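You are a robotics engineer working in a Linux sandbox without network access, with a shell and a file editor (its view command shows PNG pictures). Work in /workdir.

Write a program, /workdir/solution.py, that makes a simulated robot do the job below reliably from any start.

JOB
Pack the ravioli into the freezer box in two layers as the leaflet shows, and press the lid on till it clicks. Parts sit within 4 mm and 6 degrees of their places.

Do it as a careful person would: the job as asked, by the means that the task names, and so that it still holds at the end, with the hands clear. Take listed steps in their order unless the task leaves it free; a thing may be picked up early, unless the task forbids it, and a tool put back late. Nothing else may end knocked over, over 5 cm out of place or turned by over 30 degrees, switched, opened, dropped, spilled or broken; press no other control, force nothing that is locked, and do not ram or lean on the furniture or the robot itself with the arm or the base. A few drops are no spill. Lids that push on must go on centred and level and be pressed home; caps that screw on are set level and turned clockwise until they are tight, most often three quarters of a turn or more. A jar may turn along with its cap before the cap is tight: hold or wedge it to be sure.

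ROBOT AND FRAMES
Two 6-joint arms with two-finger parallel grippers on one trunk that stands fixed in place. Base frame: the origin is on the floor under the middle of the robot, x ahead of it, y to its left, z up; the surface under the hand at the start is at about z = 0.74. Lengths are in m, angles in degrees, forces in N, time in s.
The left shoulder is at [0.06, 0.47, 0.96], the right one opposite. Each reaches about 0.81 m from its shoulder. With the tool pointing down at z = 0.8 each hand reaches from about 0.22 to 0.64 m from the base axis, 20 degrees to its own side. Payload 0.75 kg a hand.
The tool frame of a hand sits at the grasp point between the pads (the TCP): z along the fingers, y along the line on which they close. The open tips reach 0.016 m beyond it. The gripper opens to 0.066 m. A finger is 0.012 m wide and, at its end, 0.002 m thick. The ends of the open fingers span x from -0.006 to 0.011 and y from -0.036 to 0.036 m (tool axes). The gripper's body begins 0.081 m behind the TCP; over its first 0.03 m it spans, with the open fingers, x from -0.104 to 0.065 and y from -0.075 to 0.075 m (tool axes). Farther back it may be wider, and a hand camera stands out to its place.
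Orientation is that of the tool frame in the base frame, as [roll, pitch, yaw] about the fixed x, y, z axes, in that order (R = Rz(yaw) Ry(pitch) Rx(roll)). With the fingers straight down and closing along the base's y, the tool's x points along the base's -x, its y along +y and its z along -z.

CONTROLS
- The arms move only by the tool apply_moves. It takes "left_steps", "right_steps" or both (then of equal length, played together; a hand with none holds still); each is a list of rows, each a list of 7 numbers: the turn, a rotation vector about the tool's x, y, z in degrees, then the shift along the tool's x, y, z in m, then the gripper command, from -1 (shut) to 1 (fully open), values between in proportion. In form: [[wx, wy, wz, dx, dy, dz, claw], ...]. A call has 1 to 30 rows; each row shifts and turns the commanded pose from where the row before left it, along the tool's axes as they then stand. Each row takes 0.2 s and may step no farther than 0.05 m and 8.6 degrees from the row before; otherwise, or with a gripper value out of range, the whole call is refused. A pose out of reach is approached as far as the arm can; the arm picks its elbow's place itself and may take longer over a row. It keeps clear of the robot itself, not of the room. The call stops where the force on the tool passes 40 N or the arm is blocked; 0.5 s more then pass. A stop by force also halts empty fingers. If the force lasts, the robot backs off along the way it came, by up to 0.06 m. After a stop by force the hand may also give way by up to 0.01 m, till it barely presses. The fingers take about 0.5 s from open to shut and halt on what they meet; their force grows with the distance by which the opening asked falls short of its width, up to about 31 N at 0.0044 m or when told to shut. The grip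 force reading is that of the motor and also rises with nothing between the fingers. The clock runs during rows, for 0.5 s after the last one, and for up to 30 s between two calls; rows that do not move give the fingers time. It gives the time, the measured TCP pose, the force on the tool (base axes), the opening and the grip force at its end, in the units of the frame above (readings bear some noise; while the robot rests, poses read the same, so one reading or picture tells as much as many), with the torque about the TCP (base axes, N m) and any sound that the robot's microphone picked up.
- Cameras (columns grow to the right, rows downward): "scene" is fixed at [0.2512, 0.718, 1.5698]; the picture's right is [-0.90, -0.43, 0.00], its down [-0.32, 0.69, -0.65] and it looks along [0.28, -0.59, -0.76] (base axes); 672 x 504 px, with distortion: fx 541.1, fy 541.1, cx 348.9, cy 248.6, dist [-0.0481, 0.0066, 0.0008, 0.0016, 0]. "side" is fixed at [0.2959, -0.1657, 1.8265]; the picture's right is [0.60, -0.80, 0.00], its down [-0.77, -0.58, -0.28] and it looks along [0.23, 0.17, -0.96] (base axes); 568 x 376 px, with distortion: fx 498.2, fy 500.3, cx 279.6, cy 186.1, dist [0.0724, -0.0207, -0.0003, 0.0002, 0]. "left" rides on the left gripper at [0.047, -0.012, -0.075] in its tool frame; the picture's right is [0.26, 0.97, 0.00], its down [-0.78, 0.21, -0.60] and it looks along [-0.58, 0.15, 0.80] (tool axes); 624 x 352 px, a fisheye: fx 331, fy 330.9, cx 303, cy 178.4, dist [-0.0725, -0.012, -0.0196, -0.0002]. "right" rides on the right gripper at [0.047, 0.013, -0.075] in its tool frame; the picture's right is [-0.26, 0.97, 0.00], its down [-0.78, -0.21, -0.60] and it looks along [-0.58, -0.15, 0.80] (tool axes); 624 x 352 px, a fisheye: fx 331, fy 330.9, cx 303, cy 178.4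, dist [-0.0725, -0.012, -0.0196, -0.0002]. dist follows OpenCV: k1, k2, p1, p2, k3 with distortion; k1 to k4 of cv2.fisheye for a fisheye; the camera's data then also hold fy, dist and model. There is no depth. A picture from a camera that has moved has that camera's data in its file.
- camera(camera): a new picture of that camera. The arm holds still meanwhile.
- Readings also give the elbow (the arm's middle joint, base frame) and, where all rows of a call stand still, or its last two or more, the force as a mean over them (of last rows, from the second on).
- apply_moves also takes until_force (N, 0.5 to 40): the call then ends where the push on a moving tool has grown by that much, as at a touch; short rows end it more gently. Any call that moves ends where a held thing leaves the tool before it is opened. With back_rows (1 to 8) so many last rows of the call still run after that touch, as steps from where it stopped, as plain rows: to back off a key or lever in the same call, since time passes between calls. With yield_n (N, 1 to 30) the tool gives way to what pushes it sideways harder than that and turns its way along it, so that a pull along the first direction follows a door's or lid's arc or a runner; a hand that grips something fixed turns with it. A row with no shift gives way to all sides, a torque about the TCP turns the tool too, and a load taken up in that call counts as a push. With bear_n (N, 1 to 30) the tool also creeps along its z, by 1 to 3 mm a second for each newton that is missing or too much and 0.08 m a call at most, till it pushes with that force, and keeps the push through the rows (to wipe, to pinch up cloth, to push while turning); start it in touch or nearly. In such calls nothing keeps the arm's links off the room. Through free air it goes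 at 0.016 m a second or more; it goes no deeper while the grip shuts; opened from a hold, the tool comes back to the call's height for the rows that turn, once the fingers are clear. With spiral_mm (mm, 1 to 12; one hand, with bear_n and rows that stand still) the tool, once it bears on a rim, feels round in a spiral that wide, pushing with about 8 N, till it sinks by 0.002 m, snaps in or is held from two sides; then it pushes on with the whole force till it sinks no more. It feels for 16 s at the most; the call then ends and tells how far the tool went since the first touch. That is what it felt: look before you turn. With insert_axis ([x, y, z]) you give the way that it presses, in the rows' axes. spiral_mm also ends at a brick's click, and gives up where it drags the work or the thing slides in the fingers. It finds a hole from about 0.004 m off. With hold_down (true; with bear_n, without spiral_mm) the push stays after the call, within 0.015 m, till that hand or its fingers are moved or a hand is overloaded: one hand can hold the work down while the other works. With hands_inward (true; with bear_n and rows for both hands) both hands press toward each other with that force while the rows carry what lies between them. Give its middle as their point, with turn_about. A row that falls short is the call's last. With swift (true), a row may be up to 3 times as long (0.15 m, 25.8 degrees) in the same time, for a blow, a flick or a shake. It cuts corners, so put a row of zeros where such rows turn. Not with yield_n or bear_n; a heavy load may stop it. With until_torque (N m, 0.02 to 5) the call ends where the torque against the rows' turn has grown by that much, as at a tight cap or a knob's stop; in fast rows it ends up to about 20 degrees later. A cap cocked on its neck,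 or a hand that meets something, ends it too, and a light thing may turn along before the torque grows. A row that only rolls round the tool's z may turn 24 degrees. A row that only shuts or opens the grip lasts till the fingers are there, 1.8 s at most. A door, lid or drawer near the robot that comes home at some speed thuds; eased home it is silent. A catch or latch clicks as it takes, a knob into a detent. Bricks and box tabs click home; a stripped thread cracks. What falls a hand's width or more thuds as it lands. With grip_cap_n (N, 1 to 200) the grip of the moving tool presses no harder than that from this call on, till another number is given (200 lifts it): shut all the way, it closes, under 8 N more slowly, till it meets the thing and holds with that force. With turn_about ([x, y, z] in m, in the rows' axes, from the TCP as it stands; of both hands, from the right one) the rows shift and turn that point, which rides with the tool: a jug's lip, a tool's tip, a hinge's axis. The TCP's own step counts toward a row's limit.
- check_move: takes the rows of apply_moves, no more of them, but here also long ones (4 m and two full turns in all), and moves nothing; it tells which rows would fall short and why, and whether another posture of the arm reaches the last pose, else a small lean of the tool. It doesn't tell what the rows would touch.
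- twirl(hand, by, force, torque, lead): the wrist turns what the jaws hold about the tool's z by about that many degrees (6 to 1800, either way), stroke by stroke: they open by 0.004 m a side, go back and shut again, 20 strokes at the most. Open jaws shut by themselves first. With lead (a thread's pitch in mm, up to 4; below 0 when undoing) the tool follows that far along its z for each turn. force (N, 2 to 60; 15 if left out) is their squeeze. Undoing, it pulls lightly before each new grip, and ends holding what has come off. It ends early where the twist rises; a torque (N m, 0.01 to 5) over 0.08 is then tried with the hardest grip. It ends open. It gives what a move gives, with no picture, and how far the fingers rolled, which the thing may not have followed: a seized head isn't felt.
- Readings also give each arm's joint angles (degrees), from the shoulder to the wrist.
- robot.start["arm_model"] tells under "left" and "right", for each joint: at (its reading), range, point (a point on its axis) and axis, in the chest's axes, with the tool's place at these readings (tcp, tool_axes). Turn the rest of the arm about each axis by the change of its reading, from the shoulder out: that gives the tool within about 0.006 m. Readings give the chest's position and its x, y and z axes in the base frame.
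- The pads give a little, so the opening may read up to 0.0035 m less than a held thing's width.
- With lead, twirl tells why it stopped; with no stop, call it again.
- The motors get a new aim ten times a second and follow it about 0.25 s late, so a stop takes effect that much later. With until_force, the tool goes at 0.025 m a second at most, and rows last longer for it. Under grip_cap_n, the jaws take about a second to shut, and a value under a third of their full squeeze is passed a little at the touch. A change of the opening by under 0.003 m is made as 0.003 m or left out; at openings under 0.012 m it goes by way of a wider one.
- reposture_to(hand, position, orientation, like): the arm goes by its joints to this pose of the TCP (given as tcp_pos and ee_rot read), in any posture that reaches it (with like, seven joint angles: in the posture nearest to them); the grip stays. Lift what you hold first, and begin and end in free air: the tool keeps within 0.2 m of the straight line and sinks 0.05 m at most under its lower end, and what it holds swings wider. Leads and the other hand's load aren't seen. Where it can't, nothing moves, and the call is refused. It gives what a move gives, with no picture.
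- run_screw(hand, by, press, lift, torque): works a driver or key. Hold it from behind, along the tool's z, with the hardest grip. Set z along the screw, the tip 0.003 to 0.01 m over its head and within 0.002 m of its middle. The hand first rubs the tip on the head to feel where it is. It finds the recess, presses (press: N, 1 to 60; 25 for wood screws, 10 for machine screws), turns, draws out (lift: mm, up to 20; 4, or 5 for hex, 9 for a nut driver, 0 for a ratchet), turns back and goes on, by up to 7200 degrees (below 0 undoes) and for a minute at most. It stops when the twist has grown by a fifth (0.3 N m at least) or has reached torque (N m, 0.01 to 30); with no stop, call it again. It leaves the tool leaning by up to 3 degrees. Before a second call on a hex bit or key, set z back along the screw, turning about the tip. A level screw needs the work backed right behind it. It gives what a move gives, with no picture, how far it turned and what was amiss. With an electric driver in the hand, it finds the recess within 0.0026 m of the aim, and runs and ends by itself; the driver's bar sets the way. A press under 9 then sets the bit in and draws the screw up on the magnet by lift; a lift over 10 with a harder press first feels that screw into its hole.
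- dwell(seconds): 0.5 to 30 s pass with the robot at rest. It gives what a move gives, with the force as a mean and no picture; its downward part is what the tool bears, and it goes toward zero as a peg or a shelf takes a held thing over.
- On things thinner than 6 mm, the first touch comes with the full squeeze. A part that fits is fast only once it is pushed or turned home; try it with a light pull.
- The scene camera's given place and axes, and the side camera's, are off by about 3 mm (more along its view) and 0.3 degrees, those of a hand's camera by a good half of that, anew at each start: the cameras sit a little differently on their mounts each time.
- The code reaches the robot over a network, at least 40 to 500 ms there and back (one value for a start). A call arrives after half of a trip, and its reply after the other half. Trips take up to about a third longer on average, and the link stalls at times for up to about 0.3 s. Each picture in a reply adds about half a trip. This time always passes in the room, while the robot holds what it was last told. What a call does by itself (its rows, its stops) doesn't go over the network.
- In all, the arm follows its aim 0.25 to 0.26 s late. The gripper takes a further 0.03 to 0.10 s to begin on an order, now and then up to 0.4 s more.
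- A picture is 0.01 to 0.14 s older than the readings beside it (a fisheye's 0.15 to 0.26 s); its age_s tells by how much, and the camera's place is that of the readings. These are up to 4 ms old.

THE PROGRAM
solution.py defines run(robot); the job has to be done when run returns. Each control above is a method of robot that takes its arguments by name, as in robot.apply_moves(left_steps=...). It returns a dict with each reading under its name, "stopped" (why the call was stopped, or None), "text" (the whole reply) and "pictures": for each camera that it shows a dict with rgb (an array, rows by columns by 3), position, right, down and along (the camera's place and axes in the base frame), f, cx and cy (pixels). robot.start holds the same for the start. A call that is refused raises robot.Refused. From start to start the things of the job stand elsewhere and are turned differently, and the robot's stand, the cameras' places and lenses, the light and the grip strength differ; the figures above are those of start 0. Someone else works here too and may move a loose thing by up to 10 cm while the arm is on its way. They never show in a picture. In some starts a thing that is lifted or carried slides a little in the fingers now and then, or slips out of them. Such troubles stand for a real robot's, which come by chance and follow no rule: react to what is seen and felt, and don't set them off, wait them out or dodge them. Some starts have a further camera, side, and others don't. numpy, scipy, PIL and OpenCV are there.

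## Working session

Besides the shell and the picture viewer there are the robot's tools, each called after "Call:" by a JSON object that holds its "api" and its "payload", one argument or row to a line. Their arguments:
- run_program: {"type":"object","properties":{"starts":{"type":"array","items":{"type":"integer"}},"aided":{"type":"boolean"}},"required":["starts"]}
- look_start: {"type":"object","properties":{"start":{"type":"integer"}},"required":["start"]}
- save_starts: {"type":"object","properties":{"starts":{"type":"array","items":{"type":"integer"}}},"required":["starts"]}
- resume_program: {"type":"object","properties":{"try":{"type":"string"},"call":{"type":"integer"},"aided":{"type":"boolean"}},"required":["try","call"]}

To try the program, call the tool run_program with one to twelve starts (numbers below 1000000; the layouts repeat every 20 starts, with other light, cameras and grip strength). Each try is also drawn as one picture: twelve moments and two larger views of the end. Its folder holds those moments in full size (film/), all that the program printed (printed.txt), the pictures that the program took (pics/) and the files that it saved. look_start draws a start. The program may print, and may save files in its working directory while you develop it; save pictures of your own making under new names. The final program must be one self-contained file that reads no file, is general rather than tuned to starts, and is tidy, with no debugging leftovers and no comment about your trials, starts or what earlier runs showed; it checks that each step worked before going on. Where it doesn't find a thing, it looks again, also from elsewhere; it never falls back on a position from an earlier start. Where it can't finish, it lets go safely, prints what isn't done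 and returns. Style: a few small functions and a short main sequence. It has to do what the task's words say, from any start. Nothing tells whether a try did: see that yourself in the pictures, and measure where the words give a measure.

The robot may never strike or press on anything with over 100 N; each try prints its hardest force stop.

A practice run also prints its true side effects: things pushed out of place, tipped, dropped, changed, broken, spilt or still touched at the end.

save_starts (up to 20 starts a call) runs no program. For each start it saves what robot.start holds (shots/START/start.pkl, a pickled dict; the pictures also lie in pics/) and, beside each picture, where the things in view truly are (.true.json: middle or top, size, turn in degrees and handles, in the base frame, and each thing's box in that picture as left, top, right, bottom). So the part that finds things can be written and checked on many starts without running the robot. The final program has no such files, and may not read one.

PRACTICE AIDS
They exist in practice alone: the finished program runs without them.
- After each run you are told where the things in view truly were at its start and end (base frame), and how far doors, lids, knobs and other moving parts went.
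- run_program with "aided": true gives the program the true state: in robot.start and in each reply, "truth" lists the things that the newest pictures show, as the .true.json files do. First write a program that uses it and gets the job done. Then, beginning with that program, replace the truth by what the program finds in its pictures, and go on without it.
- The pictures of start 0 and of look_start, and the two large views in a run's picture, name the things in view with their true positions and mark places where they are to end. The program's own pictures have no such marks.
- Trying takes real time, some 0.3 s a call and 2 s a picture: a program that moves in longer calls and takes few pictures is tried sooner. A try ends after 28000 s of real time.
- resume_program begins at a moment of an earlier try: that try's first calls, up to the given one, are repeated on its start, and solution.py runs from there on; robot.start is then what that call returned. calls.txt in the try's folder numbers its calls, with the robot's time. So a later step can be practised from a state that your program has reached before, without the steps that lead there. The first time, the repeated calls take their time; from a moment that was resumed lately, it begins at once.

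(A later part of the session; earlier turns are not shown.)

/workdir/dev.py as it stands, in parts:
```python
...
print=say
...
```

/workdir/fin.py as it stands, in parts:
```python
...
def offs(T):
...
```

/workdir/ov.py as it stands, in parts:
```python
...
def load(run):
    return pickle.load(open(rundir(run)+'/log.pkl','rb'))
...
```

Call:
{"api": "run_program", "payload": {
  "starts": [172,173,174,175,176,177,178,179,180,183,192,198],
  "aided": true
}}

```text
start 172: the program ran to its end; ended at 1326 s after 675 calls; force stops 0; side effects: none; picture: runs/029_start172/film.png
truly, at the start (base frame, m): freezer box middle [0.525, -0.1, 0.779], turned -90.0 degrees; long divider middle [0.35, -0.1, 0.763], turned -90.0 degrees; short divider middle [0.395, -0.022, 0.763], turned -90.0 degrees; short divider middle [0.395, -0.178, 0.763], turned -90.0 degrees; box shelf middle [0.397, -0.36, 0.765], turned -88.0 degrees; orange raviolo middle [0.431, 0.189, 0.761], turned 132.0 degrees; orange raviolo middle [0.361, 0.315, 0.761], turned 97.0 degrees; orange raviolo middle [0.543, 0.363, 0.749], turned -78.0 degrees; orange raviolo middle [0.6, 0.07, 0.761], turned -29.0 degrees; orange raviolo middle [0.524, 0.224, 0.761], turned -66.0 degrees; orange raviolo middle [0.69, 0.31, 0.749], turned -137.0 degrees; green raviolo middle [0.449, 0.296, 0.761], turned 36.0 degrees; pink raviolo middle [0.404, 0.097, 0.761], turned -158.0 degrees; green raviolo middle [0.616, 0.157, 0.761], turned 95.0 degrees; green raviolo middle [0.514, 0.057, 0.761], turned 37.0 degrees; pink raviolo middle [0.355, 0.189, 0.761], turned 19.0 degrees
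truly, at the end (base frame, m): freezer box middle [0.558, -0.396, 0.779], turned -91.0 degrees; long divider middle [0.558, -0.397, 0.767], turned -91.0 degrees; short divider middle [0.558, -0.365, 0.767], turned 180.0 degrees; short divider middle [0.557, -0.428, 0.767], turned 179.0 degrees; box shelf middle [0.557, -0.397, 0.791], turned -91.0 degrees; orange raviolo middle [0.525, -0.395, 0.765], turned -170.0 degrees; orange raviolo middle [0.526, -0.459, 0.765], turned -144.0 degrees; orange raviolo middle [0.591, -0.334, 0.765], turned -9.0 degrees; orange raviolo middle [0.526, -0.334, 0.765], turned -43.0 degrees; orange raviolo middle [0.59, -0.397, 0.765], turned -93.0 degrees; orange raviolo middle [0.589, -0.46, 0.765], turned 128.0 degrees; green raviolo middle [0.591, -0.336, 0.79], turned 72.0 degrees; pink raviolo middle [0.589, -0.397, 0.79], turned -165.0 degrees; green raviolo middle [0.527, -0.336, 0.79], turned 55.0 degrees; green raviolo middle [0.526, -0.457, 0.79], turned 140.0 degrees; pink raviolo middle [0.525, -0.396, 0.79], turned 34.0 degrees
[10]    !! call 10 stopped: stopped in row 5 (right hand): the held thing left the tool; the commanded pose is now the measured one
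[10] the lid slipped out of the fingers
[670]    !! call 670 heard: snap
[674] The box is packed and its lid has clicked.
[675] END clock 1325.5

start 173: the program ran to its end; ended at 1217 s after 722 calls; force stops 0; side effects: none; picture: runs/029_start173/film.png
truly, at the start (base frame, m): freezer box middle [0.475, -0.1, 0.779], turned -90.0 degrees; long divider middle [0.3, -0.1, 0.763], turned -90.0 degrees; short divider middle [0.345, -0.022, 0.763], turned -90.0 degrees; short divider middle [0.345, -0.178, 0.763], turned -90.0 degrees; box shelf middle [0.347, -0.36, 0.765], turned -88.0 degrees; orange raviolo middle [0.269, 0.206, 0.761], turned 49.0 degrees; orange raviolo middle [0.298, 0.128, 0.761], turned -56.0 degrees; orange raviolo middle [0.531, 0.37, 0.749], turned -10.0 degrees; orange raviolo middle [0.55, 0.048, 0.761], turned 28.0 degrees; orange raviolo middle [0.307, 0.292, 0.761], turned -129.0 degrees; orange raviolo middle [0.648, 0.194, 0.749], turned 110.0 degrees; green raviolo middle [0.449, 0.199, 0.761], turned 15.0 degrees; pink raviolo middle [0.445, 0.074, 0.761], turned -75.0 degrees; green raviolo middle [0.528, 0.125, 0.761], turned 95.0 degrees; green raviolo middle [0.271, 0.044, 0.761], turned 41.0 degrees; pink raviolo middle [0.392, 0.274, 0.761], turned 48.0 degrees
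truly, at the end (base frame, m): freezer box middle [0.518, -0.399, 0.779], turned -92.0 degrees; long divider middle [0.517, -0.4, 0.767], turned -92.0 degrees; short divider middle [0.518, -0.369, 0.767], turned 178.0 degrees; short divider middle [0.516, -0.43, 0.767], turned 177.0 degrees; box shelf middle [0.516, -0.4, 0.791], turned -92.0 degrees; orange raviolo middle [0.481, -0.462, 0.765], turned 50.0 degrees; orange raviolo middle [0.487, -0.336, 0.765], turned -94.0 degrees; orange raviolo middle [0.549, -0.402, 0.765], turned -19.0 degrees; orange raviolo middle [0.485, -0.397, 0.765], turned 33.0 degrees; orange raviolo middle [0.546, -0.464, 0.765], turned -141.0 degrees; orange raviolo middle [0.553, -0.339, 0.765], turned 91.0 degrees; green raviolo middle [0.55, -0.339, 0.79], turned 5.0 degrees; pink raviolo middle [0.485, -0.398, 0.79], turned -79.0 degrees; green raviolo middle [0.546, -0.462, 0.79], turned 69.0 degrees; green raviolo middle [0.489, -0.336, 0.79], turned -13.0 degrees; pink raviolo middle [0.547, -0.402, 0.79], turned 23.0 degrees
[245] the orange raviolo is off its place
[456] the pink raviolo is off its place
[717]    !! call 717 heard: snap
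[721] The box is packed and its lid has clicked.
[722] END clock 1217.3

start 174: the program ran to its end; ended at 1264 s after 719 calls; force stops 0; side effects: none; picture: runs/029_start174/film.png
truly, at the start (base frame, m): freezer box middle [0.475, -0.1, 0.779], turned -90.0 degrees; long divider middle [0.3, -0.1, 0.763], turned -90.0 degrees; short divider middle [0.345, -0.022, 0.763], turned -90.0 degrees; short divider middle [0.345, -0.178, 0.763], turned -90.0 degrees; box shelf middle [0.347, -0.36, 0.765], turned -88.0 degrees; orange raviolo middle [0.292, 0.297, 0.761], turned 22.0 degrees; orange raviolo middle [0.39, 0.329, 0.761], turned -45.0 degrees; orange raviolo middle [0.54, 0.398, 0.749], turned 50.0 degrees; orange raviolo middle [0.55, 0.071, 0.761], turned -29.0 degrees; orange raviolo middle [0.472, 0.239, 0.761], turned 122.0 degrees; orange raviolo middle [0.649, 0.22, 0.749], turned -74.0 degrees; green raviolo middle [0.419, 0.156, 0.761], turned 58.0 degrees; pink raviolo middle [0.415, 0.05, 0.761], turned -9.0 degrees; green raviolo middle [0.55, 0.148, 0.761], turned -51.0 degrees; green raviolo middle [0.303, 0.086, 0.761], turned -54.0 degrees; pink raviolo middle [0.281, 0.181, 0.761], turned -50.0 degrees
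truly, at the end (base frame, m): freezer box middle [0.491, -0.395, 0.779], turned -91.0 degrees; long divider middle [0.491, -0.396, 0.767], turned -91.0 degrees; short divider middle [0.492, -0.364, 0.767], turned 179.0 degrees; short divider middle [0.49, -0.426, 0.767], turned 179.0 degrees; box shelf middle [0.492, -0.397, 0.791], turned -91.0 degrees; orange raviolo middle [0.459, -0.457, 0.765], turned 68.0 degrees; orange raviolo middle [0.522, -0.458, 0.765], turned -2.0 degrees; orange raviolo middle [0.461, -0.333, 0.765], turned 9.0 degrees; orange raviolo middle [0.459, -0.395, 0.765], turned -57.0 degrees; orange raviolo middle [0.523, -0.334, 0.765], turned -91.0 degrees; green raviolo middle [0.52, -0.458, 0.79], turned 35.0 degrees; pink raviolo middle [0.522, -0.397, 0.79], turned -21.0 degrees; green raviolo middle [0.461, -0.334, 0.79], turned -93.0 degrees; green raviolo middle [0.522, -0.336, 0.79], turned -47.0 degrees; pink raviolo middle [0.46, -0.395, 0.79], turned -94.0 degrees; green raviolo middle [0.458, -0.455, 0.79], turned 22.0 degrees
[112] the short divider does not go down
[284]    !! call 284 stopped: stopped in row 27 (left hand): the held thing left the tool; the commanded pose is now the measured one
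[284] the orange raviolo slipped out of the fingers
[714]    !! call 714 heard: snap
[718] The box is packed and its lid has clicked.
[719] END clock 1263.3

start 175: the program ran to its end; ended at 1509 s after 810 calls; force stops 0; side effects: none; picture: runs/029_start175/film.png
truly, at the start (base frame, m): freezer box middle [0.54, 0.003, 0.779], turned -179.0 degrees; long divider middle [0.35, -0.05, 0.763], turned -90.0 degrees; short divider middle [0.395, 0.028, 0.763], turned -90.0 degrees; short divider middle [0.395, -0.128, 0.763], turned -90.0 degrees; box shelf middle [0.397, -0.31, 0.765], turned -88.0 degrees; orange raviolo middle [0.338, 0.196, 0.761], turned 110.0 degrees; orange raviolo middle [0.327, 0.3, 0.761], turned 31.0 degrees; orange raviolo middle [0.525, 0.372, 0.761], turned 49.0 degrees; orange raviolo middle [0.6, 0.12, 0.761], turned -29.0 degrees; orange raviolo middle [0.524, 0.274, 0.761], turned -66.0 degrees; orange raviolo middle [0.658, 0.274, 0.755], turned -104.0 degrees; green raviolo middle [0.523, 0.195, 0.761], turned -9.0 degrees; pink raviolo middle [0.446, 0.119, 0.761], turned -26.0 degrees; green raviolo middle [0.6, 0.198, 0.761], turned -51.0 degrees; green raviolo middle [0.523, 0.121, 0.761], turned -17.0 degrees; pink raviolo middle [0.433, 0.341, 0.761], turned 23.0 degrees
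truly, at the end (base frame, m): freezer box middle [0.538, -0.342, 0.779], turned 90.0 degrees; long divider middle [0.538, -0.343, 0.767], turned -90.0 degrees; short divider middle [0.538, -0.374, 0.767], turned 180.0 degrees; short divider middle [0.538, -0.312, 0.767], turned 180.0 degrees; box shelf middle [0.537, -0.343, 0.791], turned -90.0 degrees; orange raviolo middle [0.57, -0.281, 0.765], turned 100.0 degrees; orange raviolo middle [0.506, -0.281, 0.765], turned 0.0 degrees; orange raviolo middle [0.569, -0.343, 0.765], turned 73.0 degrees; orange raviolo middle [0.571, -0.404, 0.765], turned -87.0 degrees; orange raviolo middle [0.506, -0.344, 0.765], turned -26.0 degrees; orange raviolo middle [0.503, -0.405, 0.765], turned -29.0 degrees; green raviolo middle [0.567, -0.403, 0.79], turned -63.0 degrees; pink raviolo middle [0.568, -0.342, 0.79], turned -35.0 degrees; green raviolo middle [0.506, -0.403, 0.79], turned 30.0 degrees; green raviolo middle [0.566, -0.281, 0.79], turned 12.0 degrees; pink raviolo middle [0.507, -0.342, 0.79], turned 60.0 degrees
[289] the orange raviolo is off its place
[390] the orange raviolo is off its place
[421] the orange raviolo is off its place
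[655] the green raviolo is off its place
[779] the green raviolo is off its place
[805]    !! call 805 heard: snap
[809] The box is packed and its lid has clicked.
[810] END clock 1508.0

start 176: the program ran to its end; ended at 1437 s after 826 calls; force stops 0; side effects: none; picture: runs/029_start176/film.png
truly, at the start (base frame, m): freezer box middle [0.48, -0.03, 0.779], turned -105.0 degrees; long divider middle [0.3, 0.0, 0.763], turned -90.0 degrees; short divider middle [0.345, 0.078, 0.763], turned -90.0 degrees; short divider middle [0.345, -0.078, 0.763], turned -90.0 degrees; box shelf middle [0.347, -0.26, 0.765], turned -88.0 degrees; orange raviolo middle [0.428, 0.431, 0.761], turned 75.0 degrees; orange raviolo middle [0.296, 0.244, 0.761], turned 169.0 degrees; orange raviolo middle [0.544, 0.486, 0.749], turned 100.0 degrees; orange raviolo middle [0.55, 0.17, 0.761], turned -29.0 degrees; orange raviolo middle [0.474, 0.324, 0.761], turned -66.0 degrees; orange raviolo middle [0.548, 0.32, 0.761], turned -29.0 degrees; green raviolo middle [0.286, 0.314, 0.761], turned -110.0 degrees; pink raviolo middle [0.396, 0.169, 0.761], turned -26.0 degrees; green raviolo middle [0.55, 0.248, 0.761], turned -51.0 degrees; green raviolo middle [0.473, 0.171, 0.761], turned -17.0 degrees; pink raviolo middle [0.326, 0.408, 0.761], turned 125.0 degrees
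truly, at the end (base frame, m): freezer box middle [0.494, -0.308, 0.779], turned -91.0 degrees; long divider middle [0.493, -0.308, 0.767], turned -91.0 degrees; short divider middle [0.494, -0.277, 0.767], turned 179.0 degrees; short divider middle [0.493, -0.339, 0.767], turned 179.0 degrees; box shelf middle [0.494, -0.308, 0.791], turned -91.0 degrees; orange raviolo middle [0.462, -0.308, 0.765], turned 134.0 degrees; orange raviolo middle [0.46, -0.37, 0.765], turned -133.0 degrees; orange raviolo middle [0.524, -0.371, 0.765], turned 15.0 degrees; orange raviolo middle [0.464, -0.244, 0.765], turned -69.0 degrees; orange raviolo middle [0.528, -0.246, 0.765], turned -50.0 degrees; green raviolo middle [0.462, -0.367, 0.79], turned -72.0 degrees; pink raviolo middle [0.523, -0.309, 0.79], turned -63.0 degrees; green raviolo middle [0.524, -0.247, 0.79], turned -76.0 degrees; pink raviolo middle [0.461, -0.308, 0.79], turned 166.0 degrees; green raviolo middle [0.462, -0.247, 0.79], turned 16.0 degrees; freezer box lid middle [0.494, -0.308, 0.812], turned 89.0 degrees
[164] the orange raviolo is off its place
[318] the orange raviolo is off its place
[400] something holds the right hand up
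[528] the pink raviolo is off its place
[736] the green raviolo is off its place
[821]    !! call 821 heard: snap
[825] The box is packed and its lid has clicked.
[826] END clock 1436.9

start 177: the program ran to its end; ended at 1421 s after 724 calls; force stops 0; side effects: none; picture: runs/029_start177/film.png
truly, at the start (base frame, m): freezer box middle [0.472, -0.031, 0.779], turned 7.0 degrees; long divider middle [0.3, -0.05, 0.763], turned -90.0 degrees; short divider middle [0.345, 0.028, 0.763], turned -90.0 degrees; short divider middle [0.345, -0.128, 0.763], turned -90.0 degrees; box shelf middle [0.347, -0.31, 0.765], turned -88.0 degrees; orange raviolo middle [0.373, 0.355, 0.761], turned 80.0 degrees; orange raviolo middle [0.352, 0.232, 0.761], turned -67.0 degrees; orange raviolo middle [0.481, 0.381, 0.761], turned -170.0 degrees; orange raviolo middle [0.55, 0.121, 0.761], turned -29.0 degrees; orange raviolo middle [0.434, 0.283, 0.761], turned -154.0 degrees; orange raviolo middle [0.634, 0.399, 0.749], turned 31.0 degrees; green raviolo middle [0.473, 0.195, 0.761], turned -9.0 degrees; pink raviolo middle [0.287, 0.132, 0.761], turned -21.0 degrees; green raviolo middle [0.646, 0.205, 0.749], turned -143.0 degrees; green raviolo middle [0.473, 0.121, 0.761], turned -17.0 degrees; pink raviolo middle [0.279, 0.24, 0.761], turned -66.0 degrees
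truly, at the end (base frame, m): freezer box middle [0.504, -0.342, 0.779], turned 91.0 degrees; long divider middle [0.504, -0.342, 0.767], turned -89.0 degrees; short divider middle [0.504, -0.373, 0.767], turned -179.0 degrees; short divider middle [0.503, -0.311, 0.767], turned -180.0 degrees; box shelf middle [0.504, -0.342, 0.791], turned -89.0 degrees; orange raviolo middle [0.469, -0.279, 0.765], turned 40.0 degrees; orange raviolo middle [0.472, -0.405, 0.765], turned -14.0 degrees; orange raviolo middle [0.536, -0.341, 0.765], turned -172.0 degrees; orange raviolo middle [0.536, -0.404, 0.765], turned -58.0 degrees; orange raviolo middle [0.471, -0.344, 0.765], turned -140.0 degrees; orange raviolo middle [0.534, -0.279, 0.765], turned 35.0 degrees; green raviolo middle [0.47, -0.283, 0.79], turned -28.0 degrees; pink raviolo middle [0.472, -0.343, 0.79], turned -37.0 degrees; green raviolo middle [0.535, -0.403, 0.79], turned 163.0 degrees; green raviolo middle [0.534, -0.281, 0.79], turned 1.0 degrees; pink raviolo middle [0.534, -0.341, 0.79], turned -139.0 degrees
[584] the green raviolo is off its place
[719]    !! call 719 heard: snap
[723] The box is packed and its lid has clicked.
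[724] END clock 1420.9

start 178: the program ran to its end; ended at 1368 s after 782 calls; force stops 0; side effects: none; picture: runs/029_start178/film.png
truly, at the start (base frame, m): freezer box middle [0.503, 0.071, 0.779], turned -98.0 degrees; long divider middle [0.35, 0.05, 0.763], turned -90.0 degrees; short divider middle [0.395, 0.128, 0.763], turned -90.0 degrees; short divider middle [0.395, -0.028, 0.763], turned -90.0 degrees; box shelf middle [0.397, -0.21, 0.765], turned -88.0 degrees; orange raviolo middle [0.35, 0.443, 0.761], turned 90.0 degrees; orange raviolo middle [0.484, 0.499, 0.757], turned 106.0 degrees; orange raviolo middle [0.594, 0.542, 0.749], turned 7.0 degrees; orange raviolo middle [0.566, 0.228, 0.761], turned -178.0 degrees; orange raviolo middle [0.301, 0.314, 0.756], turned 78.0 degrees; orange raviolo middle [0.673, 0.506, 0.749], turned -163.0 degrees; green raviolo middle [0.521, 0.314, 0.761], turned 112.0 degrees; pink raviolo middle [0.494, 0.22, 0.761], turned -166.0 degrees; green raviolo middle [0.62, 0.309, 0.761], turned 126.0 degrees; green raviolo middle [0.346, 0.201, 0.761], turned -1.0 degrees; pink raviolo middle [0.418, 0.478, 0.761], turned -5.0 degrees
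truly, at the end (base frame, m): freezer box middle [0.559, -0.264, 0.779], turned -91.0 degrees; long divider middle [0.559, -0.264, 0.767], turned -91.0 degrees; short divider middle [0.559, -0.233, 0.767], turned 179.0 degrees; short divider middle [0.558, -0.296, 0.767], turned 179.0 degrees; box shelf middle [0.559, -0.263, 0.791], turned -91.0 degrees; orange raviolo middle [0.593, -0.203, 0.765], turned -28.0 degrees; orange raviolo middle [0.59, -0.266, 0.765], turned -24.0 degrees; orange raviolo middle [0.526, -0.202, 0.765], turned -179.0 degrees; orange raviolo middle [0.527, -0.326, 0.765], turned 138.0 degrees; orange raviolo middle [0.525, -0.263, 0.765], turned -149.0 degrees; green raviolo middle [0.528, -0.203, 0.79], turned 103.0 degrees; pink raviolo middle [0.528, -0.265, 0.79], turned -120.0 degrees; green raviolo middle [0.59, -0.204, 0.79], turned 47.0 degrees; green raviolo middle [0.526, -0.326, 0.79], turned 79.0 degrees; pink raviolo middle [0.588, -0.266, 0.79], turned -135.0 degrees; green raviolo middle [0.588, -0.327, 0.79], turned -102.0 degrees
[252] the orange raviolo is off its place
[284] the orange raviolo is off its place
[777]    !! call 777 heard: snap
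[781] The box is packed and its lid has clicked.
[782] END clock 1367.3

start 179: the program ran to its end; ended at 1535 s after 846 calls; force stops 0; side effects: none; picture: runs/029_start179/film.png
truly, at the start (base frame, m): freezer box middle [0.535, 0.003, 0.779], turned -168.0 degrees; long divider middle [0.35, 0.0, 0.763], turned -90.0 degrees; short divider middle [0.395, 0.078, 0.763], turned -90.0 degrees; short divider middle [0.395, -0.078, 0.763], turned -90.0 degrees; box shelf middle [0.397, -0.26, 0.765], turned -88.0 degrees; orange raviolo middle [0.354, 0.371, 0.761], turned 157.0 degrees; orange raviolo middle [0.481, 0.247, 0.761], turned 108.0 degrees; orange raviolo middle [0.673, 0.35, 0.749], turned -9.0 degrees; orange raviolo middle [0.607, 0.141, 0.761], turned -62.0 degrees; orange raviolo middle [0.438, 0.447, 0.758], turned -178.0 degrees; orange raviolo middle [0.603, 0.407, 0.761], turned -107.0 degrees; green raviolo middle [0.33, 0.263, 0.761], turned 67.0 degrees; pink raviolo middle [0.446, 0.169, 0.761], turned -26.0 degrees; green raviolo middle [0.665, 0.25, 0.749], turned -99.0 degrees; green raviolo middle [0.529, 0.141, 0.761], turned 168.0 degrees; pink raviolo middle [0.3, 0.129, 0.756], turned -91.0 degrees
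truly, at the end (base frame, m): freezer box middle [0.545, -0.301, 0.779], turned -89.0 degrees; long divider middle [0.545, -0.301, 0.767], turned -89.0 degrees; short divider middle [0.545, -0.27, 0.767], turned -179.0 degrees; short divider middle [0.546, -0.332, 0.767], turned -179.0 degrees; box shelf middle [0.545, -0.302, 0.791], turned -89.0 degrees; orange raviolo middle [0.513, -0.365, 0.765], turned -43.0 degrees; orange raviolo middle [0.512, -0.24, 0.765], turned 64.0 degrees; orange raviolo middle [0.576, -0.239, 0.765], turned -21.0 degrees; orange raviolo middle [0.577, -0.363, 0.765], turned -151.0 degrees; orange raviolo middle [0.576, -0.301, 0.765], turned -150.0 degrees; orange raviolo middle [0.512, -0.3, 0.765], turned -110.0 degrees; green raviolo middle [0.513, -0.363, 0.79], turned -116.0 degrees; pink raviolo middle [0.574, -0.301, 0.79], turned -57.0 degrees; green raviolo middle [0.574, -0.24, 0.79], turned -84.0 degrees; green raviolo middle [0.575, -0.361, 0.79], turned 107.0 degrees; pink raviolo middle [0.512, -0.302, 0.79], turned 51.0 degrees
[51] the long divider does not go down
[303] the orange raviolo was not gripped
[364] the orange raviolo was not gripped
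[434] the orange raviolo was not gripped
[566] the pink raviolo was not gripped
[581] the pink raviolo was not gripped
[600] the pink raviolo was not gripped
[796] the green raviolo was not gripped
[841]    !! call 841 heard: snap
[845] The box is packed and its lid has clicked.
[846] END clock 1535.0

start 180: the program ran to its end; ended at 1412 s after 704 calls; force stops 0; side effects: none; picture: runs/029_start180/film.png
truly, at the start (base frame, m): freezer box middle [0.575, 0.0, 0.779], turned -90.0 degrees; long divider middle [0.4, 0.0, 0.763], turned -90.0 degrees; short divider middle [0.445, 0.078, 0.763], turned -90.0 degrees; short divider middle [0.445, -0.078, 0.763], turned -90.0 degrees; box shelf middle [0.447, -0.26, 0.765], turned -88.0 degrees; orange raviolo middle [0.489, 0.452, 0.757], turned -160.0 degrees; orange raviolo middle [0.544, 0.244, 0.761], turned 120.0 degrees; orange raviolo middle [0.735, 0.334, 0.749], turned -34.0 degrees; orange raviolo middle [0.629, 0.168, 0.761], turned -177.0 degrees; orange raviolo middle [0.524, 0.355, 0.761], turned -66.0 degrees; orange raviolo middle [0.605, 0.321, 0.761], turned 90.0 degrees; green raviolo middle [0.382, 0.254, 0.761], turned 86.0 degrees; pink raviolo middle [0.516, 0.16, 0.761], turned -31.0 degrees; green raviolo middle [0.65, 0.248, 0.761], turned -51.0 degrees; green raviolo middle [0.388, 0.178, 0.761], turned -20.0 degrees; pink raviolo middle [0.378, 0.366, 0.761], turned 53.0 degrees
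truly, at the end (base frame, m): freezer box middle [0.593, -0.289, 0.779], turned -89.0 degrees; long divider middle [0.593, -0.29, 0.767], turned -89.0 degrees; short divider middle [0.592, -0.259, 0.767], turned -179.0 degrees; short divider middle [0.593, -0.321, 0.767], turned -179.0 degrees; box shelf middle [0.593, -0.29, 0.791], turned 90.0 degrees; orange raviolo middle [0.556, -0.228, 0.765], turned -71.0 degrees; orange raviolo middle [0.626, -0.351, 0.765], turned 45.0 degrees; orange raviolo middle [0.622, -0.226, 0.765], turned -52.0 degrees; orange raviolo middle [0.563, -0.353, 0.765], turned -76.0 degrees; orange raviolo middle [0.559, -0.291, 0.765], turned -68.0 degrees; orange raviolo middle [0.625, -0.289, 0.765], turned 38.0 degrees; green raviolo middle [0.625, -0.349, 0.79], turned -6.0 degrees; pink raviolo middle [0.624, -0.288, 0.79], turned -65.0 degrees; green raviolo middle [0.624, -0.227, 0.79], turned -46.0 degrees; green raviolo middle [0.562, -0.351, 0.79], turned 56.0 degrees; pink raviolo middle [0.562, -0.29, 0.79], turned 81.0 degrees
[395] the shelf does not go down
[699]    !! call 699 heard: snap
[703] The box is packed and its lid has clicked.
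[704] END clock 1411.6

start 183: the program ran to its end; ended at 1382 s after 740 calls; force stops 0; side effects: none; picture: runs/029_start183/film.png
truly, at the start (base frame, m): freezer box middle [0.526, -0.173, 0.779], turned 63.0 degrees; long divider middle [0.35, -0.15, 0.763], turned -90.0 degrees; short divider middle [0.395, -0.072, 0.763], turned -90.0 degrees; short divider middle [0.395, -0.228, 0.763], turned -90.0 degrees; box shelf middle [0.397, -0.41, 0.765], turned -88.0 degrees; orange raviolo middle [0.364, 0.3, 0.757], turned 172.0 degrees; orange raviolo middle [0.303, -0.03, 0.757], turned 105.0 degrees; orange raviolo middle [0.527, 0.274, 0.761], turned -10.0 degrees; orange raviolo middle [0.559, 0.018, 0.761], turned 84.0 degrees; orange raviolo middle [0.445, 0.304, 0.756], turned -118.0 degrees; orange raviolo middle [0.66, 0.214, 0.749], turned -173.0 degrees; green raviolo middle [0.319, 0.188, 0.761], turned 17.0 degrees; pink raviolo middle [0.446, 0.019, 0.761], turned -26.0 degrees; green raviolo middle [0.616, 0.086, 0.761], turned -109.0 degrees; green raviolo middle [0.348, 0.057, 0.761], turned -13.0 degrees; pink raviolo middle [0.447, 0.184, 0.761], turned -178.0 degrees
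truly, at the end (base frame, m): freezer box middle [0.534, -0.439, 0.779], turned 89.0 degrees; long divider middle [0.533, -0.439, 0.767], turned -91.0 degrees; short divider middle [0.533, -0.408, 0.767], turned 179.0 degrees; short divider middle [0.532, -0.47, 0.767], turned -1.0 degrees; box shelf middle [0.534, -0.439, 0.791], turned -91.0 degrees; orange raviolo middle [0.501, -0.501, 0.765], turned 126.0 degrees; orange raviolo middle [0.566, -0.439, 0.765], turned 51.0 degrees; orange raviolo middle [0.501, -0.44, 0.765], turned 52.0 degrees; orange raviolo middle [0.501, -0.376, 0.765], turned 73.0 degrees; orange raviolo middle [0.563, -0.502, 0.765], turned -80.0 degrees; orange raviolo middle [0.565, -0.378, 0.765], turned -176.0 degrees; green raviolo middle [0.501, -0.501, 0.79], turned 34.0 degrees; pink raviolo middle [0.502, -0.44, 0.79], turned -2.0 degrees; green raviolo middle [0.563, -0.379, 0.79], turned -120.0 degrees; green raviolo middle [0.502, -0.378, 0.79], turned -64.0 degrees; pink raviolo middle [0.563, -0.439, 0.79], turned -144.0 degrees
[167] the orange raviolo is off its place
[376] the orange raviolo is not where it was
[735]    !! call 735 heard: snap
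[739] The box is packed and its lid has clicked.
[740] END clock 1382.0

start 192: the program ran to its end; ended at 1460 s after 729 calls; force stops 0; side effects: none; picture: runs/029_start192/film.png
truly, at the start (base frame, m): freezer box middle [0.525, -0.1, 0.779], turned -90.0 degrees; long divider middle [0.35, -0.1, 0.763], turned -90.0 degrees; short divider middle [0.395, -0.022, 0.763], turned -90.0 degrees; short divider middle [0.395, -0.178, 0.763], turned -90.0 degrees; box shelf middle [0.397, -0.36, 0.765], turned -88.0 degrees; orange raviolo middle [0.431, 0.189, 0.761], turned 132.0 degrees; orange raviolo middle [0.361, 0.315, 0.761], turned 97.0 degrees; orange raviolo middle [0.543, 0.363, 0.749], turned -78.0 degrees; orange raviolo middle [0.6, 0.07, 0.761], turned -29.0 degrees; orange raviolo middle [0.524, 0.224, 0.761], turned -66.0 degrees; orange raviolo middle [0.69, 0.31, 0.749], turned -137.0 degrees; green raviolo middle [0.449, 0.296, 0.761], turned 36.0 degrees; pink raviolo middle [0.404, 0.097, 0.761], turned -158.0 degrees; green raviolo middle [0.616, 0.157, 0.761], turned 95.0 degrees; green raviolo middle [0.514, 0.057, 0.761], turned 37.0 degrees; pink raviolo middle [0.355, 0.189, 0.761], turned 19.0 degrees
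truly, at the end (base frame, m): freezer box middle [0.541, -0.388, 0.779], turned -89.0 degrees; long divider middle [0.541, -0.389, 0.767], turned -89.0 degrees; short divider middle [0.54, -0.357, 0.767], turned -179.0 degrees; box shelf middle [0.541, -0.389, 0.791], turned -89.0 degrees; orange raviolo middle [0.51, -0.39, 0.765], turned -179.0 degrees; orange raviolo middle [0.51, -0.452, 0.765], turned -131.0 degrees; orange raviolo middle [0.507, -0.327, 0.765], turned -29.0 degrees; orange raviolo middle [0.574, -0.324, 0.765], turned -29.0 degrees; orange raviolo middle [0.574, -0.388, 0.765], turned -92.0 degrees; orange raviolo middle [0.574, -0.45, 0.765], turned 141.0 degrees; green raviolo middle [0.569, -0.326, 0.79], turned 61.0 degrees; pink raviolo middle [0.571, -0.388, 0.79], turned -149.0 degrees; green raviolo middle [0.508, -0.328, 0.79], turned 41.0 degrees; green raviolo middle [0.513, -0.45, 0.79], turned 126.0 degrees; pink raviolo middle [0.51, -0.39, 0.79], turned 68.0 degrees; green raviolo middle [0.573, -0.448, 0.79], turned 35.0 degrees
[196] the orange raviolo is off its place
[268] the orange raviolo is off its place
[724]    !! call 724 heard: snap
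[728] The box is packed and its lid has clicked.
[729] END clock 1459.4

start 198: the program ran to its end; ended at 1480 s after 717 calls; force stops 0; side effects: none; picture: runs/029_start198/film.png
truly, at the start (base frame, m): freezer box middle [0.503, 0.071, 0.779], turned -98.0 degrees; long divider middle [0.35, 0.05, 0.763], turned -90.0 degrees; short divider middle [0.395, 0.128, 0.763], turned -90.0 degrees; short divider middle [0.395, -0.028, 0.763], turned -90.0 degrees; box shelf middle [0.397, -0.21, 0.765], turned -88.0 degrees; orange raviolo middle [0.35, 0.443, 0.761], turned 90.0 degrees; orange raviolo middle [0.484, 0.499, 0.757], turned 106.0 degrees; orange raviolo middle [0.594, 0.542, 0.749], turned 7.0 degrees; orange raviolo middle [0.566, 0.228, 0.761], turned -178.0 degrees; orange raviolo middle [0.301, 0.314, 0.756], turned 78.0 degrees; orange raviolo middle [0.673, 0.506, 0.749], turned -163.0 degrees; green raviolo middle [0.521, 0.314, 0.761], turned 112.0 degrees; pink raviolo middle [0.494, 0.22, 0.761], turned -166.0 degrees; green raviolo middle [0.62, 0.309, 0.761], turned 126.0 degrees; green raviolo middle [0.346, 0.201, 0.761], turned -1.0 degrees; pink raviolo middle [0.418, 0.478, 0.761], turned -5.0 degrees
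truly, at the end (base frame, m): freezer box middle [0.566, -0.256, 0.779], turned -90.0 degrees; long divider middle [0.565, -0.257, 0.767], turned -90.0 degrees; short divider middle [0.565, -0.225, 0.767], turned -180.0 degrees; short divider middle [0.566, -0.288, 0.767], turned -180.0 degrees; box shelf middle [0.566, -0.256, 0.791], turned -90.0 degrees; orange raviolo middle [0.534, -0.192, 0.765], turned 101.0 degrees; orange raviolo middle [0.599, -0.319, 0.765], turned -100.0 degrees; orange raviolo middle [0.598, -0.194, 0.765], turned 121.0 degrees; orange raviolo middle [0.533, -0.319, 0.765], turned 138.0 degrees; orange raviolo middle [0.534, -0.256, 0.765], turned -138.0 degrees; green raviolo middle [0.597, -0.195, 0.79], turned 40.0 degrees; pink raviolo middle [0.533, -0.257, 0.79], turned -118.0 degrees; green raviolo middle [0.534, -0.195, 0.79], turned 85.0 degrees; green raviolo middle [0.534, -0.318, 0.79], turned 81.0 degrees; pink raviolo middle [0.596, -0.257, 0.79], turned -149.0 degrees; green raviolo middle [0.597, -0.318, 0.79], turned -101.0 degrees
[355] the orange raviolo is off its place
[712]    !! call 712 heard: snap
[716] The box is packed and its lid has clicked.
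[717] END clock 1479.0
```

```bash
cd /workdir && python3 fin.py 029; grep -n "grip#.*grip_cap_n': 3}" runs/029_start179/dev.txt | cut -c1-150; cat fin.py
```

```text
172 1.6 1.6 0.6 1.2 0.5 0.9 0.1 0.6 1.8 1.3 1.8 MAX 1.8
173 2.4 3.5 2.0 1.3 0.9 1.5 0.9 2.8 1.8 1.6 0.6 MAX 3.5
174 0.5 1.2 0.4 0.6 1.2 1.1 1.6 1.5 0.6 2.2 0.8 MAX 2.2
175 1.0 3.2 1.4 2.0 1.0 1.0 2.2 0.9 1.2 0.2 3.2 MAX 3.2
176 1.0 1.1 1.1 0.6 1.1 1.7 1.4 1.8 2.2 1.9 2.3 2.1 MAX 2.3
177 0.9 1.0 0.6 1.9 1.3 2.6 1.0 1.3 1.0 0.8 2.7 MAX 2.7
178 0.5 1.2 1.8 2.1 1.0 2.2 1.5 2.6 1.6 1.5 1.2 MAX 2.6
179 1.2 1.8 1.1 1.9 0.6 0.4 2.4 1.9 2.3 1.9 1.4 MAX 2.4
180 0.6 1.7 0.6 2.5 2.0 3.9 0.8 0.9 0.5 0.5 0.9 MAX 3.9
183 2.0 0.6 0.6 1.9 2.1 2.1 1.5 2.3 1.7 3.3 2.1 MAX 3.3
192 0.6 1.5 1.1 1.8 2.5 1.0 2.1 1.3 1.5 2.1 1.0 MAX 2.5
198 1.4 1.4 1.0 0.0 0.0 2.0 1.1 1.6 2.1 0.4 0.9 MAX 2.1
192:   grip#138 left 0.0000 {'grip_cap_n': 3} -> w 0.0319 F 4.6 at [442.6 440.4 754.1] hd -89.1 lean 19.9 roll -0.0
213:   grip#159 right 0.0000 {'grip_cap_n': 3} -> w 0.0324 F 3.0 at [417.9 -29.2 762.7] hd -179.2 lean -17.2 roll -0.2
251:   grip#187 left 0.0000 {'grip_cap_n': 3} -> w 0.0319 F 2.4 at [612.  401.9 756.5] hd 30.4 lean 20.0 roll 0.2
272:   grip#207 right 0.0000 {'grip_cap_n': 3} -> w 0.0316 F 2.9 at [421.1 -24.1 759. ] hd -70.8 lean -16.9 roll 0.4
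310:   grip#233 left 0.0000 {'grip_cap_n': 3} -> w 0.0324 F 1.6 at [679.8 347.6 740.9] hd -10.1 lean 19.9 roll 0.0
329:   grip#252 right 0.0000 {'grip_cap_n': 3} -> w 0.0324 F 3.3 at [421.6 -31.5 761.7] hd -181.3 lean -17.0 roll 0.1
370:   grip#283 left 0.0000 {'grip_cap_n': 3} -> w 0.0313 F 4.0 at [488.9 244.3 760.5] hd -30.9 lean 20.1 roll 0.1
391:   grip#303 right 0.0000 {'grip_cap_n': 3} -> w 0.037 F 3.8 at [418.5 -28.2 761.8] hd -71.1 lean -17.1 roll 0.5
408:   grip#318 right 0.0000 {'grip_cap_n': 3} -> w 0.0319 F 2.8 at [421.6 -30.9 758.9] hd -50.5 lean -17.1 roll 0.0
450:   grip#346 left 0.0000 {'grip_cap_n': 3} -> w 0.0319 F 4.0 at [613.1 140.6 757.2] hd -0.4 lean 24.6 roll 0.2
468:   grip#364 right 0.0000 {'grip_cap_n': 3} -> w 0.0392 F 3.9 at [417.9 -26.1 759.6] hd -189.6 lean -17.3 roll -0.0
488:   grip#384 right 0.0000 {'grip_cap_n': 3} -> w 0.0316 F 2.6 at [417.9 -25.  762.2] hd -170.6 lean -16.9 roll 0.0
534:   grip#415 left 0.0000 {'grip_cap_n': 3} -> w 0.0321 F 3.5 at [359.2 369.6 758. ] hd 30.1 lean 19.9 roll 0.2
554:   grip#434 right 0.0000 {'grip_cap_n': 3} -> w 0.0397 F 2.0 at [418.1 -32.8 758.9] hd -69.7 lean -17.0 roll -0.4
573:   grip#451 right 0.0000 {'grip_cap_n': 3} -> w 0.0321 F 2.5 at [420.  -32.2 762.3] hd -201.0 lean -17.2 roll 0.1
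653:   grip#500 left 0.0000 {'grip_cap_n': 3} -> w 0.0308 F 3.9 at [452.1 169.1 758.4] hd -40.1 lean 20.2 roll -0.1
670:   grip#517 right 0.0000 {'grip_cap_n': 3} -> w 0.0313 F 3.5 at [419.1 -30.  763.2] hd -181.2 lean -16.8 roll 0.3
718:   grip#548 left 0.0000 {'grip_cap_n': 3} -> w 0.0321 F 3.2 at [309.8 129.2 754.9] hd -0.5 lean 20.0 roll -0.4
737:   grip#566 right 0.0000 {'grip_cap_n': 3} -> w 0.0378 F 3.6 at [418.3 -31.5 759.7] hd -70.4 lean -16.7 roll -0.3
754:   grip#581 right 0.0000 {'grip_cap_n': 3} -> w 0.0381 F 2.8 at [418.9 -33.  759.7] hd -50.4 lean -17.1 roll 0.2
774:   grip#600 right 0.0000 {'grip_cap_n': 3} -> w 0.0367 F 3.0 at [418.7 -32.  762.2] hd -90.4 lean -17.3 roll 0.1
791:   grip#615 right 0.0000 {'grip_cap_n': 3} -> w 0.0316 F 3.4 at [418.4 -34.1 761.3] hd -200.3 lean -17.1 roll -0.0
836:   grip#642 left 0.0000 {'grip_cap_n': 3} -> w 0.0313 F 2.9 at [676.3 246.4 748.4] hd -20.0 lean 25.6 roll 0.2
853:   grip#659 right 0.0000 {'grip_cap_n': 3} -> w 0.0316 F 2.6 at [420.5 -31.  760.8] hd -179.5 lean -16.7 roll 0.3
901:   grip#690 left 0.0000 {'grip_cap_n': 3} -> w 0.0321 F 2.8 at [613.4 475.9 745.9] hd 49.9 lean 20.2 roll -0.1
919:   grip#707 right 0.0000 {'grip_cap_n': 3} -> w 0.0313 F 2.2 at [422.2 -30.  760.2] hd -69.6 lean -17.4 roll -0.0
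968:   grip#736 left 0.0000 {'grip_cap_n': 3} -> w 0.0313 F 4.3 at [536.7 138.3 757.4] hd -29.3 lean 20.2 roll 0.0
985:   grip#753 right 0.0000 {'grip_cap_n': 3} -> w 0.0316 F 4.2 at [419.8 -31.1 760.8] hd -190.2 lean -17.3 roll -0.2
1031:   grip#778 left 0.0000 {'grip_cap_n': 3} -> w 0.0319 F 2.9 at [337.3 262.6 759.1] hd 10.1 lean 20.3 roll -0.0
1050:   grip#796 right 0.0000 {'grip_cap_n': 3} -> w 0.0356 F 2.1 at [420.6 -31.9 760.4] hd -70.0 lean -17.1 roll 0.2
1067:   grip#811 right 0.0000 {'grip_cap_n': 3} -> w 0.0319 F 3.8 at [422.7 -35.1 760.2] hd -199.5 lean -17.2 roll 0.3
"""fin.py RUNPREFIX: last known true offsets (mm) of the ravioli from their cells; box frame from box+dividers"""
from ov import *
def boxframe(T):
    B=[t for t in T or [] if t['name']=='freezer box']
    if not B: return None
    c=np.array(B[0]['centre']); P=[t for t in T if 'divider' in t['name'] and norm(np.array(t['centre'])[:2]-c[:2])<0.04 and t['centre'][2]<0.77]
    yaw=np.mean([wrap(t['yaw']-90+90*('short' in t['name']),180)+90 for t in P+B])
    return frame(c*(1,1,0),yaw)
def offs(T):
    b=boxframe(T); out={}
    if b is None: return out
    for t in T:
        p=apply(inv(b),t['centre'])*1000
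        if 'raviol' in t['name'] and abs(p[0])<95 and abs(p[1])<65 and p[2]<800:
            up=p[2]>778; i=int(np.clip(round(p[0]/62),-1,1)); c=np.array([i*(61.3 if up else 62),np.sign(p[1])*(31.2 if up else 32)])
            out[(int(up),i,int(np.sign(p[1])))]=p[:2]-c
    return out
if __name__=='__main__':
  for d in sorted(glob.glob(f'runs/{sys.argv[1]}*')):
    L=load(d[5:]); last={}
    for e in L: last.update(offs(e['truth']))
    print(d[-3:],' '.join(f'{norm(last[k]):.1f}' for k in sorted(last)),'MAX',round(max([norm(v) for v in last.values()] or [0]),1))
```

```bash
cd /workdir && cat > t60.py <<'EOF'
"""history of true offsets for ravioli that end far"""
from fin import *
lim=float(sys.argv[2]) if len(sys.argv)>2 else 2.9
for d in sorted(glob.glob(f'runs/{sys.argv[1]}*')):
    L=load(d[5:]); H={}; seen=set()
    for e in L:
        if e['call'] in seen: continue
        seen.add(e['call'])
        for k,v in offs(e['truth']).items(): H.setdefault(k,[]).append((e['call'],v))
    for k,h in H.items():
        if norm(h[-1][1])>lim:
            out=[];prev=None
            for c,v in h:
                if prev is None or norm(v-prev)>0.3: out.append(f'#{c}{v.round(1)}')
                prev=v
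            print(d[-3:],k,' '.join(out[-9:]))
EOF
python3 t60.py 029; python3 t60.py 027; cat t57.py | head -40
```

```text
173 (0, -1, 1) #392[-1.7  1. ] #416[-1.4  1.5] #722[-2.4  2.5]
175 (0, -1, 1) #242[-0.6  1.9] #289[-0.6  0.9] #341[-0.5  2.2] #390[-0.6  0.9] #411[0. 3.] #440[0. 2.] #810[-1.  3.]
175 (1, 1, -1) #411[2.7 3.2] #440[2.7 0.2] #779[1.7 2.2] #810[-0.3  3.2]
180 (0, 1, 1) #293[1. 1.] #332[ 1. -0.] #377[0.9 0.3] #399[0.6 3.9] #704[-0.4  3.9]
183 (1, 1, -1) #587[-1.3  1.2] #740[-0.8  3.3]
148 (0, 1, -1) #260[1. 2.] #400[1. 1.] #449[1. 2.] #725[0. 3.]
149 (1, -1, -1) #628[0.3 1.2] #698[0.3 3.2]
from ov import *
import re
np.set_printoptions(precision=2,suppress=True,linewidth=200)
R=[]
for d in sorted(sum((glob.glob(f'runs/{r}*') for r in sys.argv[1:]),[])):
    run=d[5:]; L=load(run); lines=open(d+'/dev.txt').read().split('\n'); at=None
    for i,l in enumerate(lines):
        if l.startswith('at '): at=np.array(re.search(r'\[(.*?)\]',l).group(1).split(),float); hd=None
        if at is not None and hd is None and 'grip#' in l: hd=float(re.search(r'hd (\S+)',l).group(1))
        if l.startswith('misfit') and 'raviolo' in l and at is not None:
            m=np.array(re.search(r'\[(.*?)\]',l).group(1).split(),float); c=int(re.search(r'spot#(\d+)',lines[i-1]).group(1))
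            E=[e for e in L if e['call']==c and e.get('chosen')]; b=[e for e in E if e['shape']=='box'][0]; r=[e for e in E if 'rav' in e['shape']][0]
            T=r['truth']; B=[t for t in T if t['name']=='freezer box']
            if not B: at=None; continue
            Bf=frame(B[0]['centre'],B[0]['yaw']); 
            if abs(wrap(B[0]['yaw']-yaw_of(b['T'])))>90: Bf=Bf@frame(yaw=180)
            q=apply(inv(b['T']),r['T'][:3,3]); up=q[2]>0.02; cell=np.array([round(q[0]/0.062)*(0.0613 if up else 0.062),np.sign(q[1])*(0.0312 if up else 0.032)])
            P=[apply(inv(Bf),t['centre'])[:2] for t in T if r['shape'] in t['name']]
            p=min(P,key=lambda p:norm(p-cell)); tr=(p-cell)*1000
            if norm(tr)<8:
                Rb=b['T'][:2,:2]; Rh=turn(UP*np.radians(hd))[:2,:2].T@Rb
                R.append((*(Rb@at[:2]),*(Rb@m[:2]),*(Rb@tr),*(Rh@at[:2]),*(Rh@m[:2]),*(Rh@tr),*(Rb@np.sign(cell.round(3))).round(),up,int(d[-3:])))
            at=None
A=np.array(R); print(len(A)); print('base: at, seen, true | hand: at, seen, true'); print(A[:,:12].mean(0)); print(A[:,:12].std(0))
print('seen-true',(A[:,2:4]-A[:,4:6]).mean(0),(A[:,2:4]-A[:,4:6]).std(0),'hand',(A[:,8:10]-A[:,10:12]).mean(0),(A[:,8:10]-A[:,10:12]).std(0))
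for k in sorted(set(map(tuple,A[:,12:14]))):
    s=(A[:,12:14]==k).all(1); print(k,s.sum(),A[s,:12].mean(0),A[s,4:6].std(0))
for k in sorted(set(A[:,15])):
    s=A[:,15]==k; print(k,s.sum(),A[s,:12].mean(0),A[s,4:6].std(0))
```

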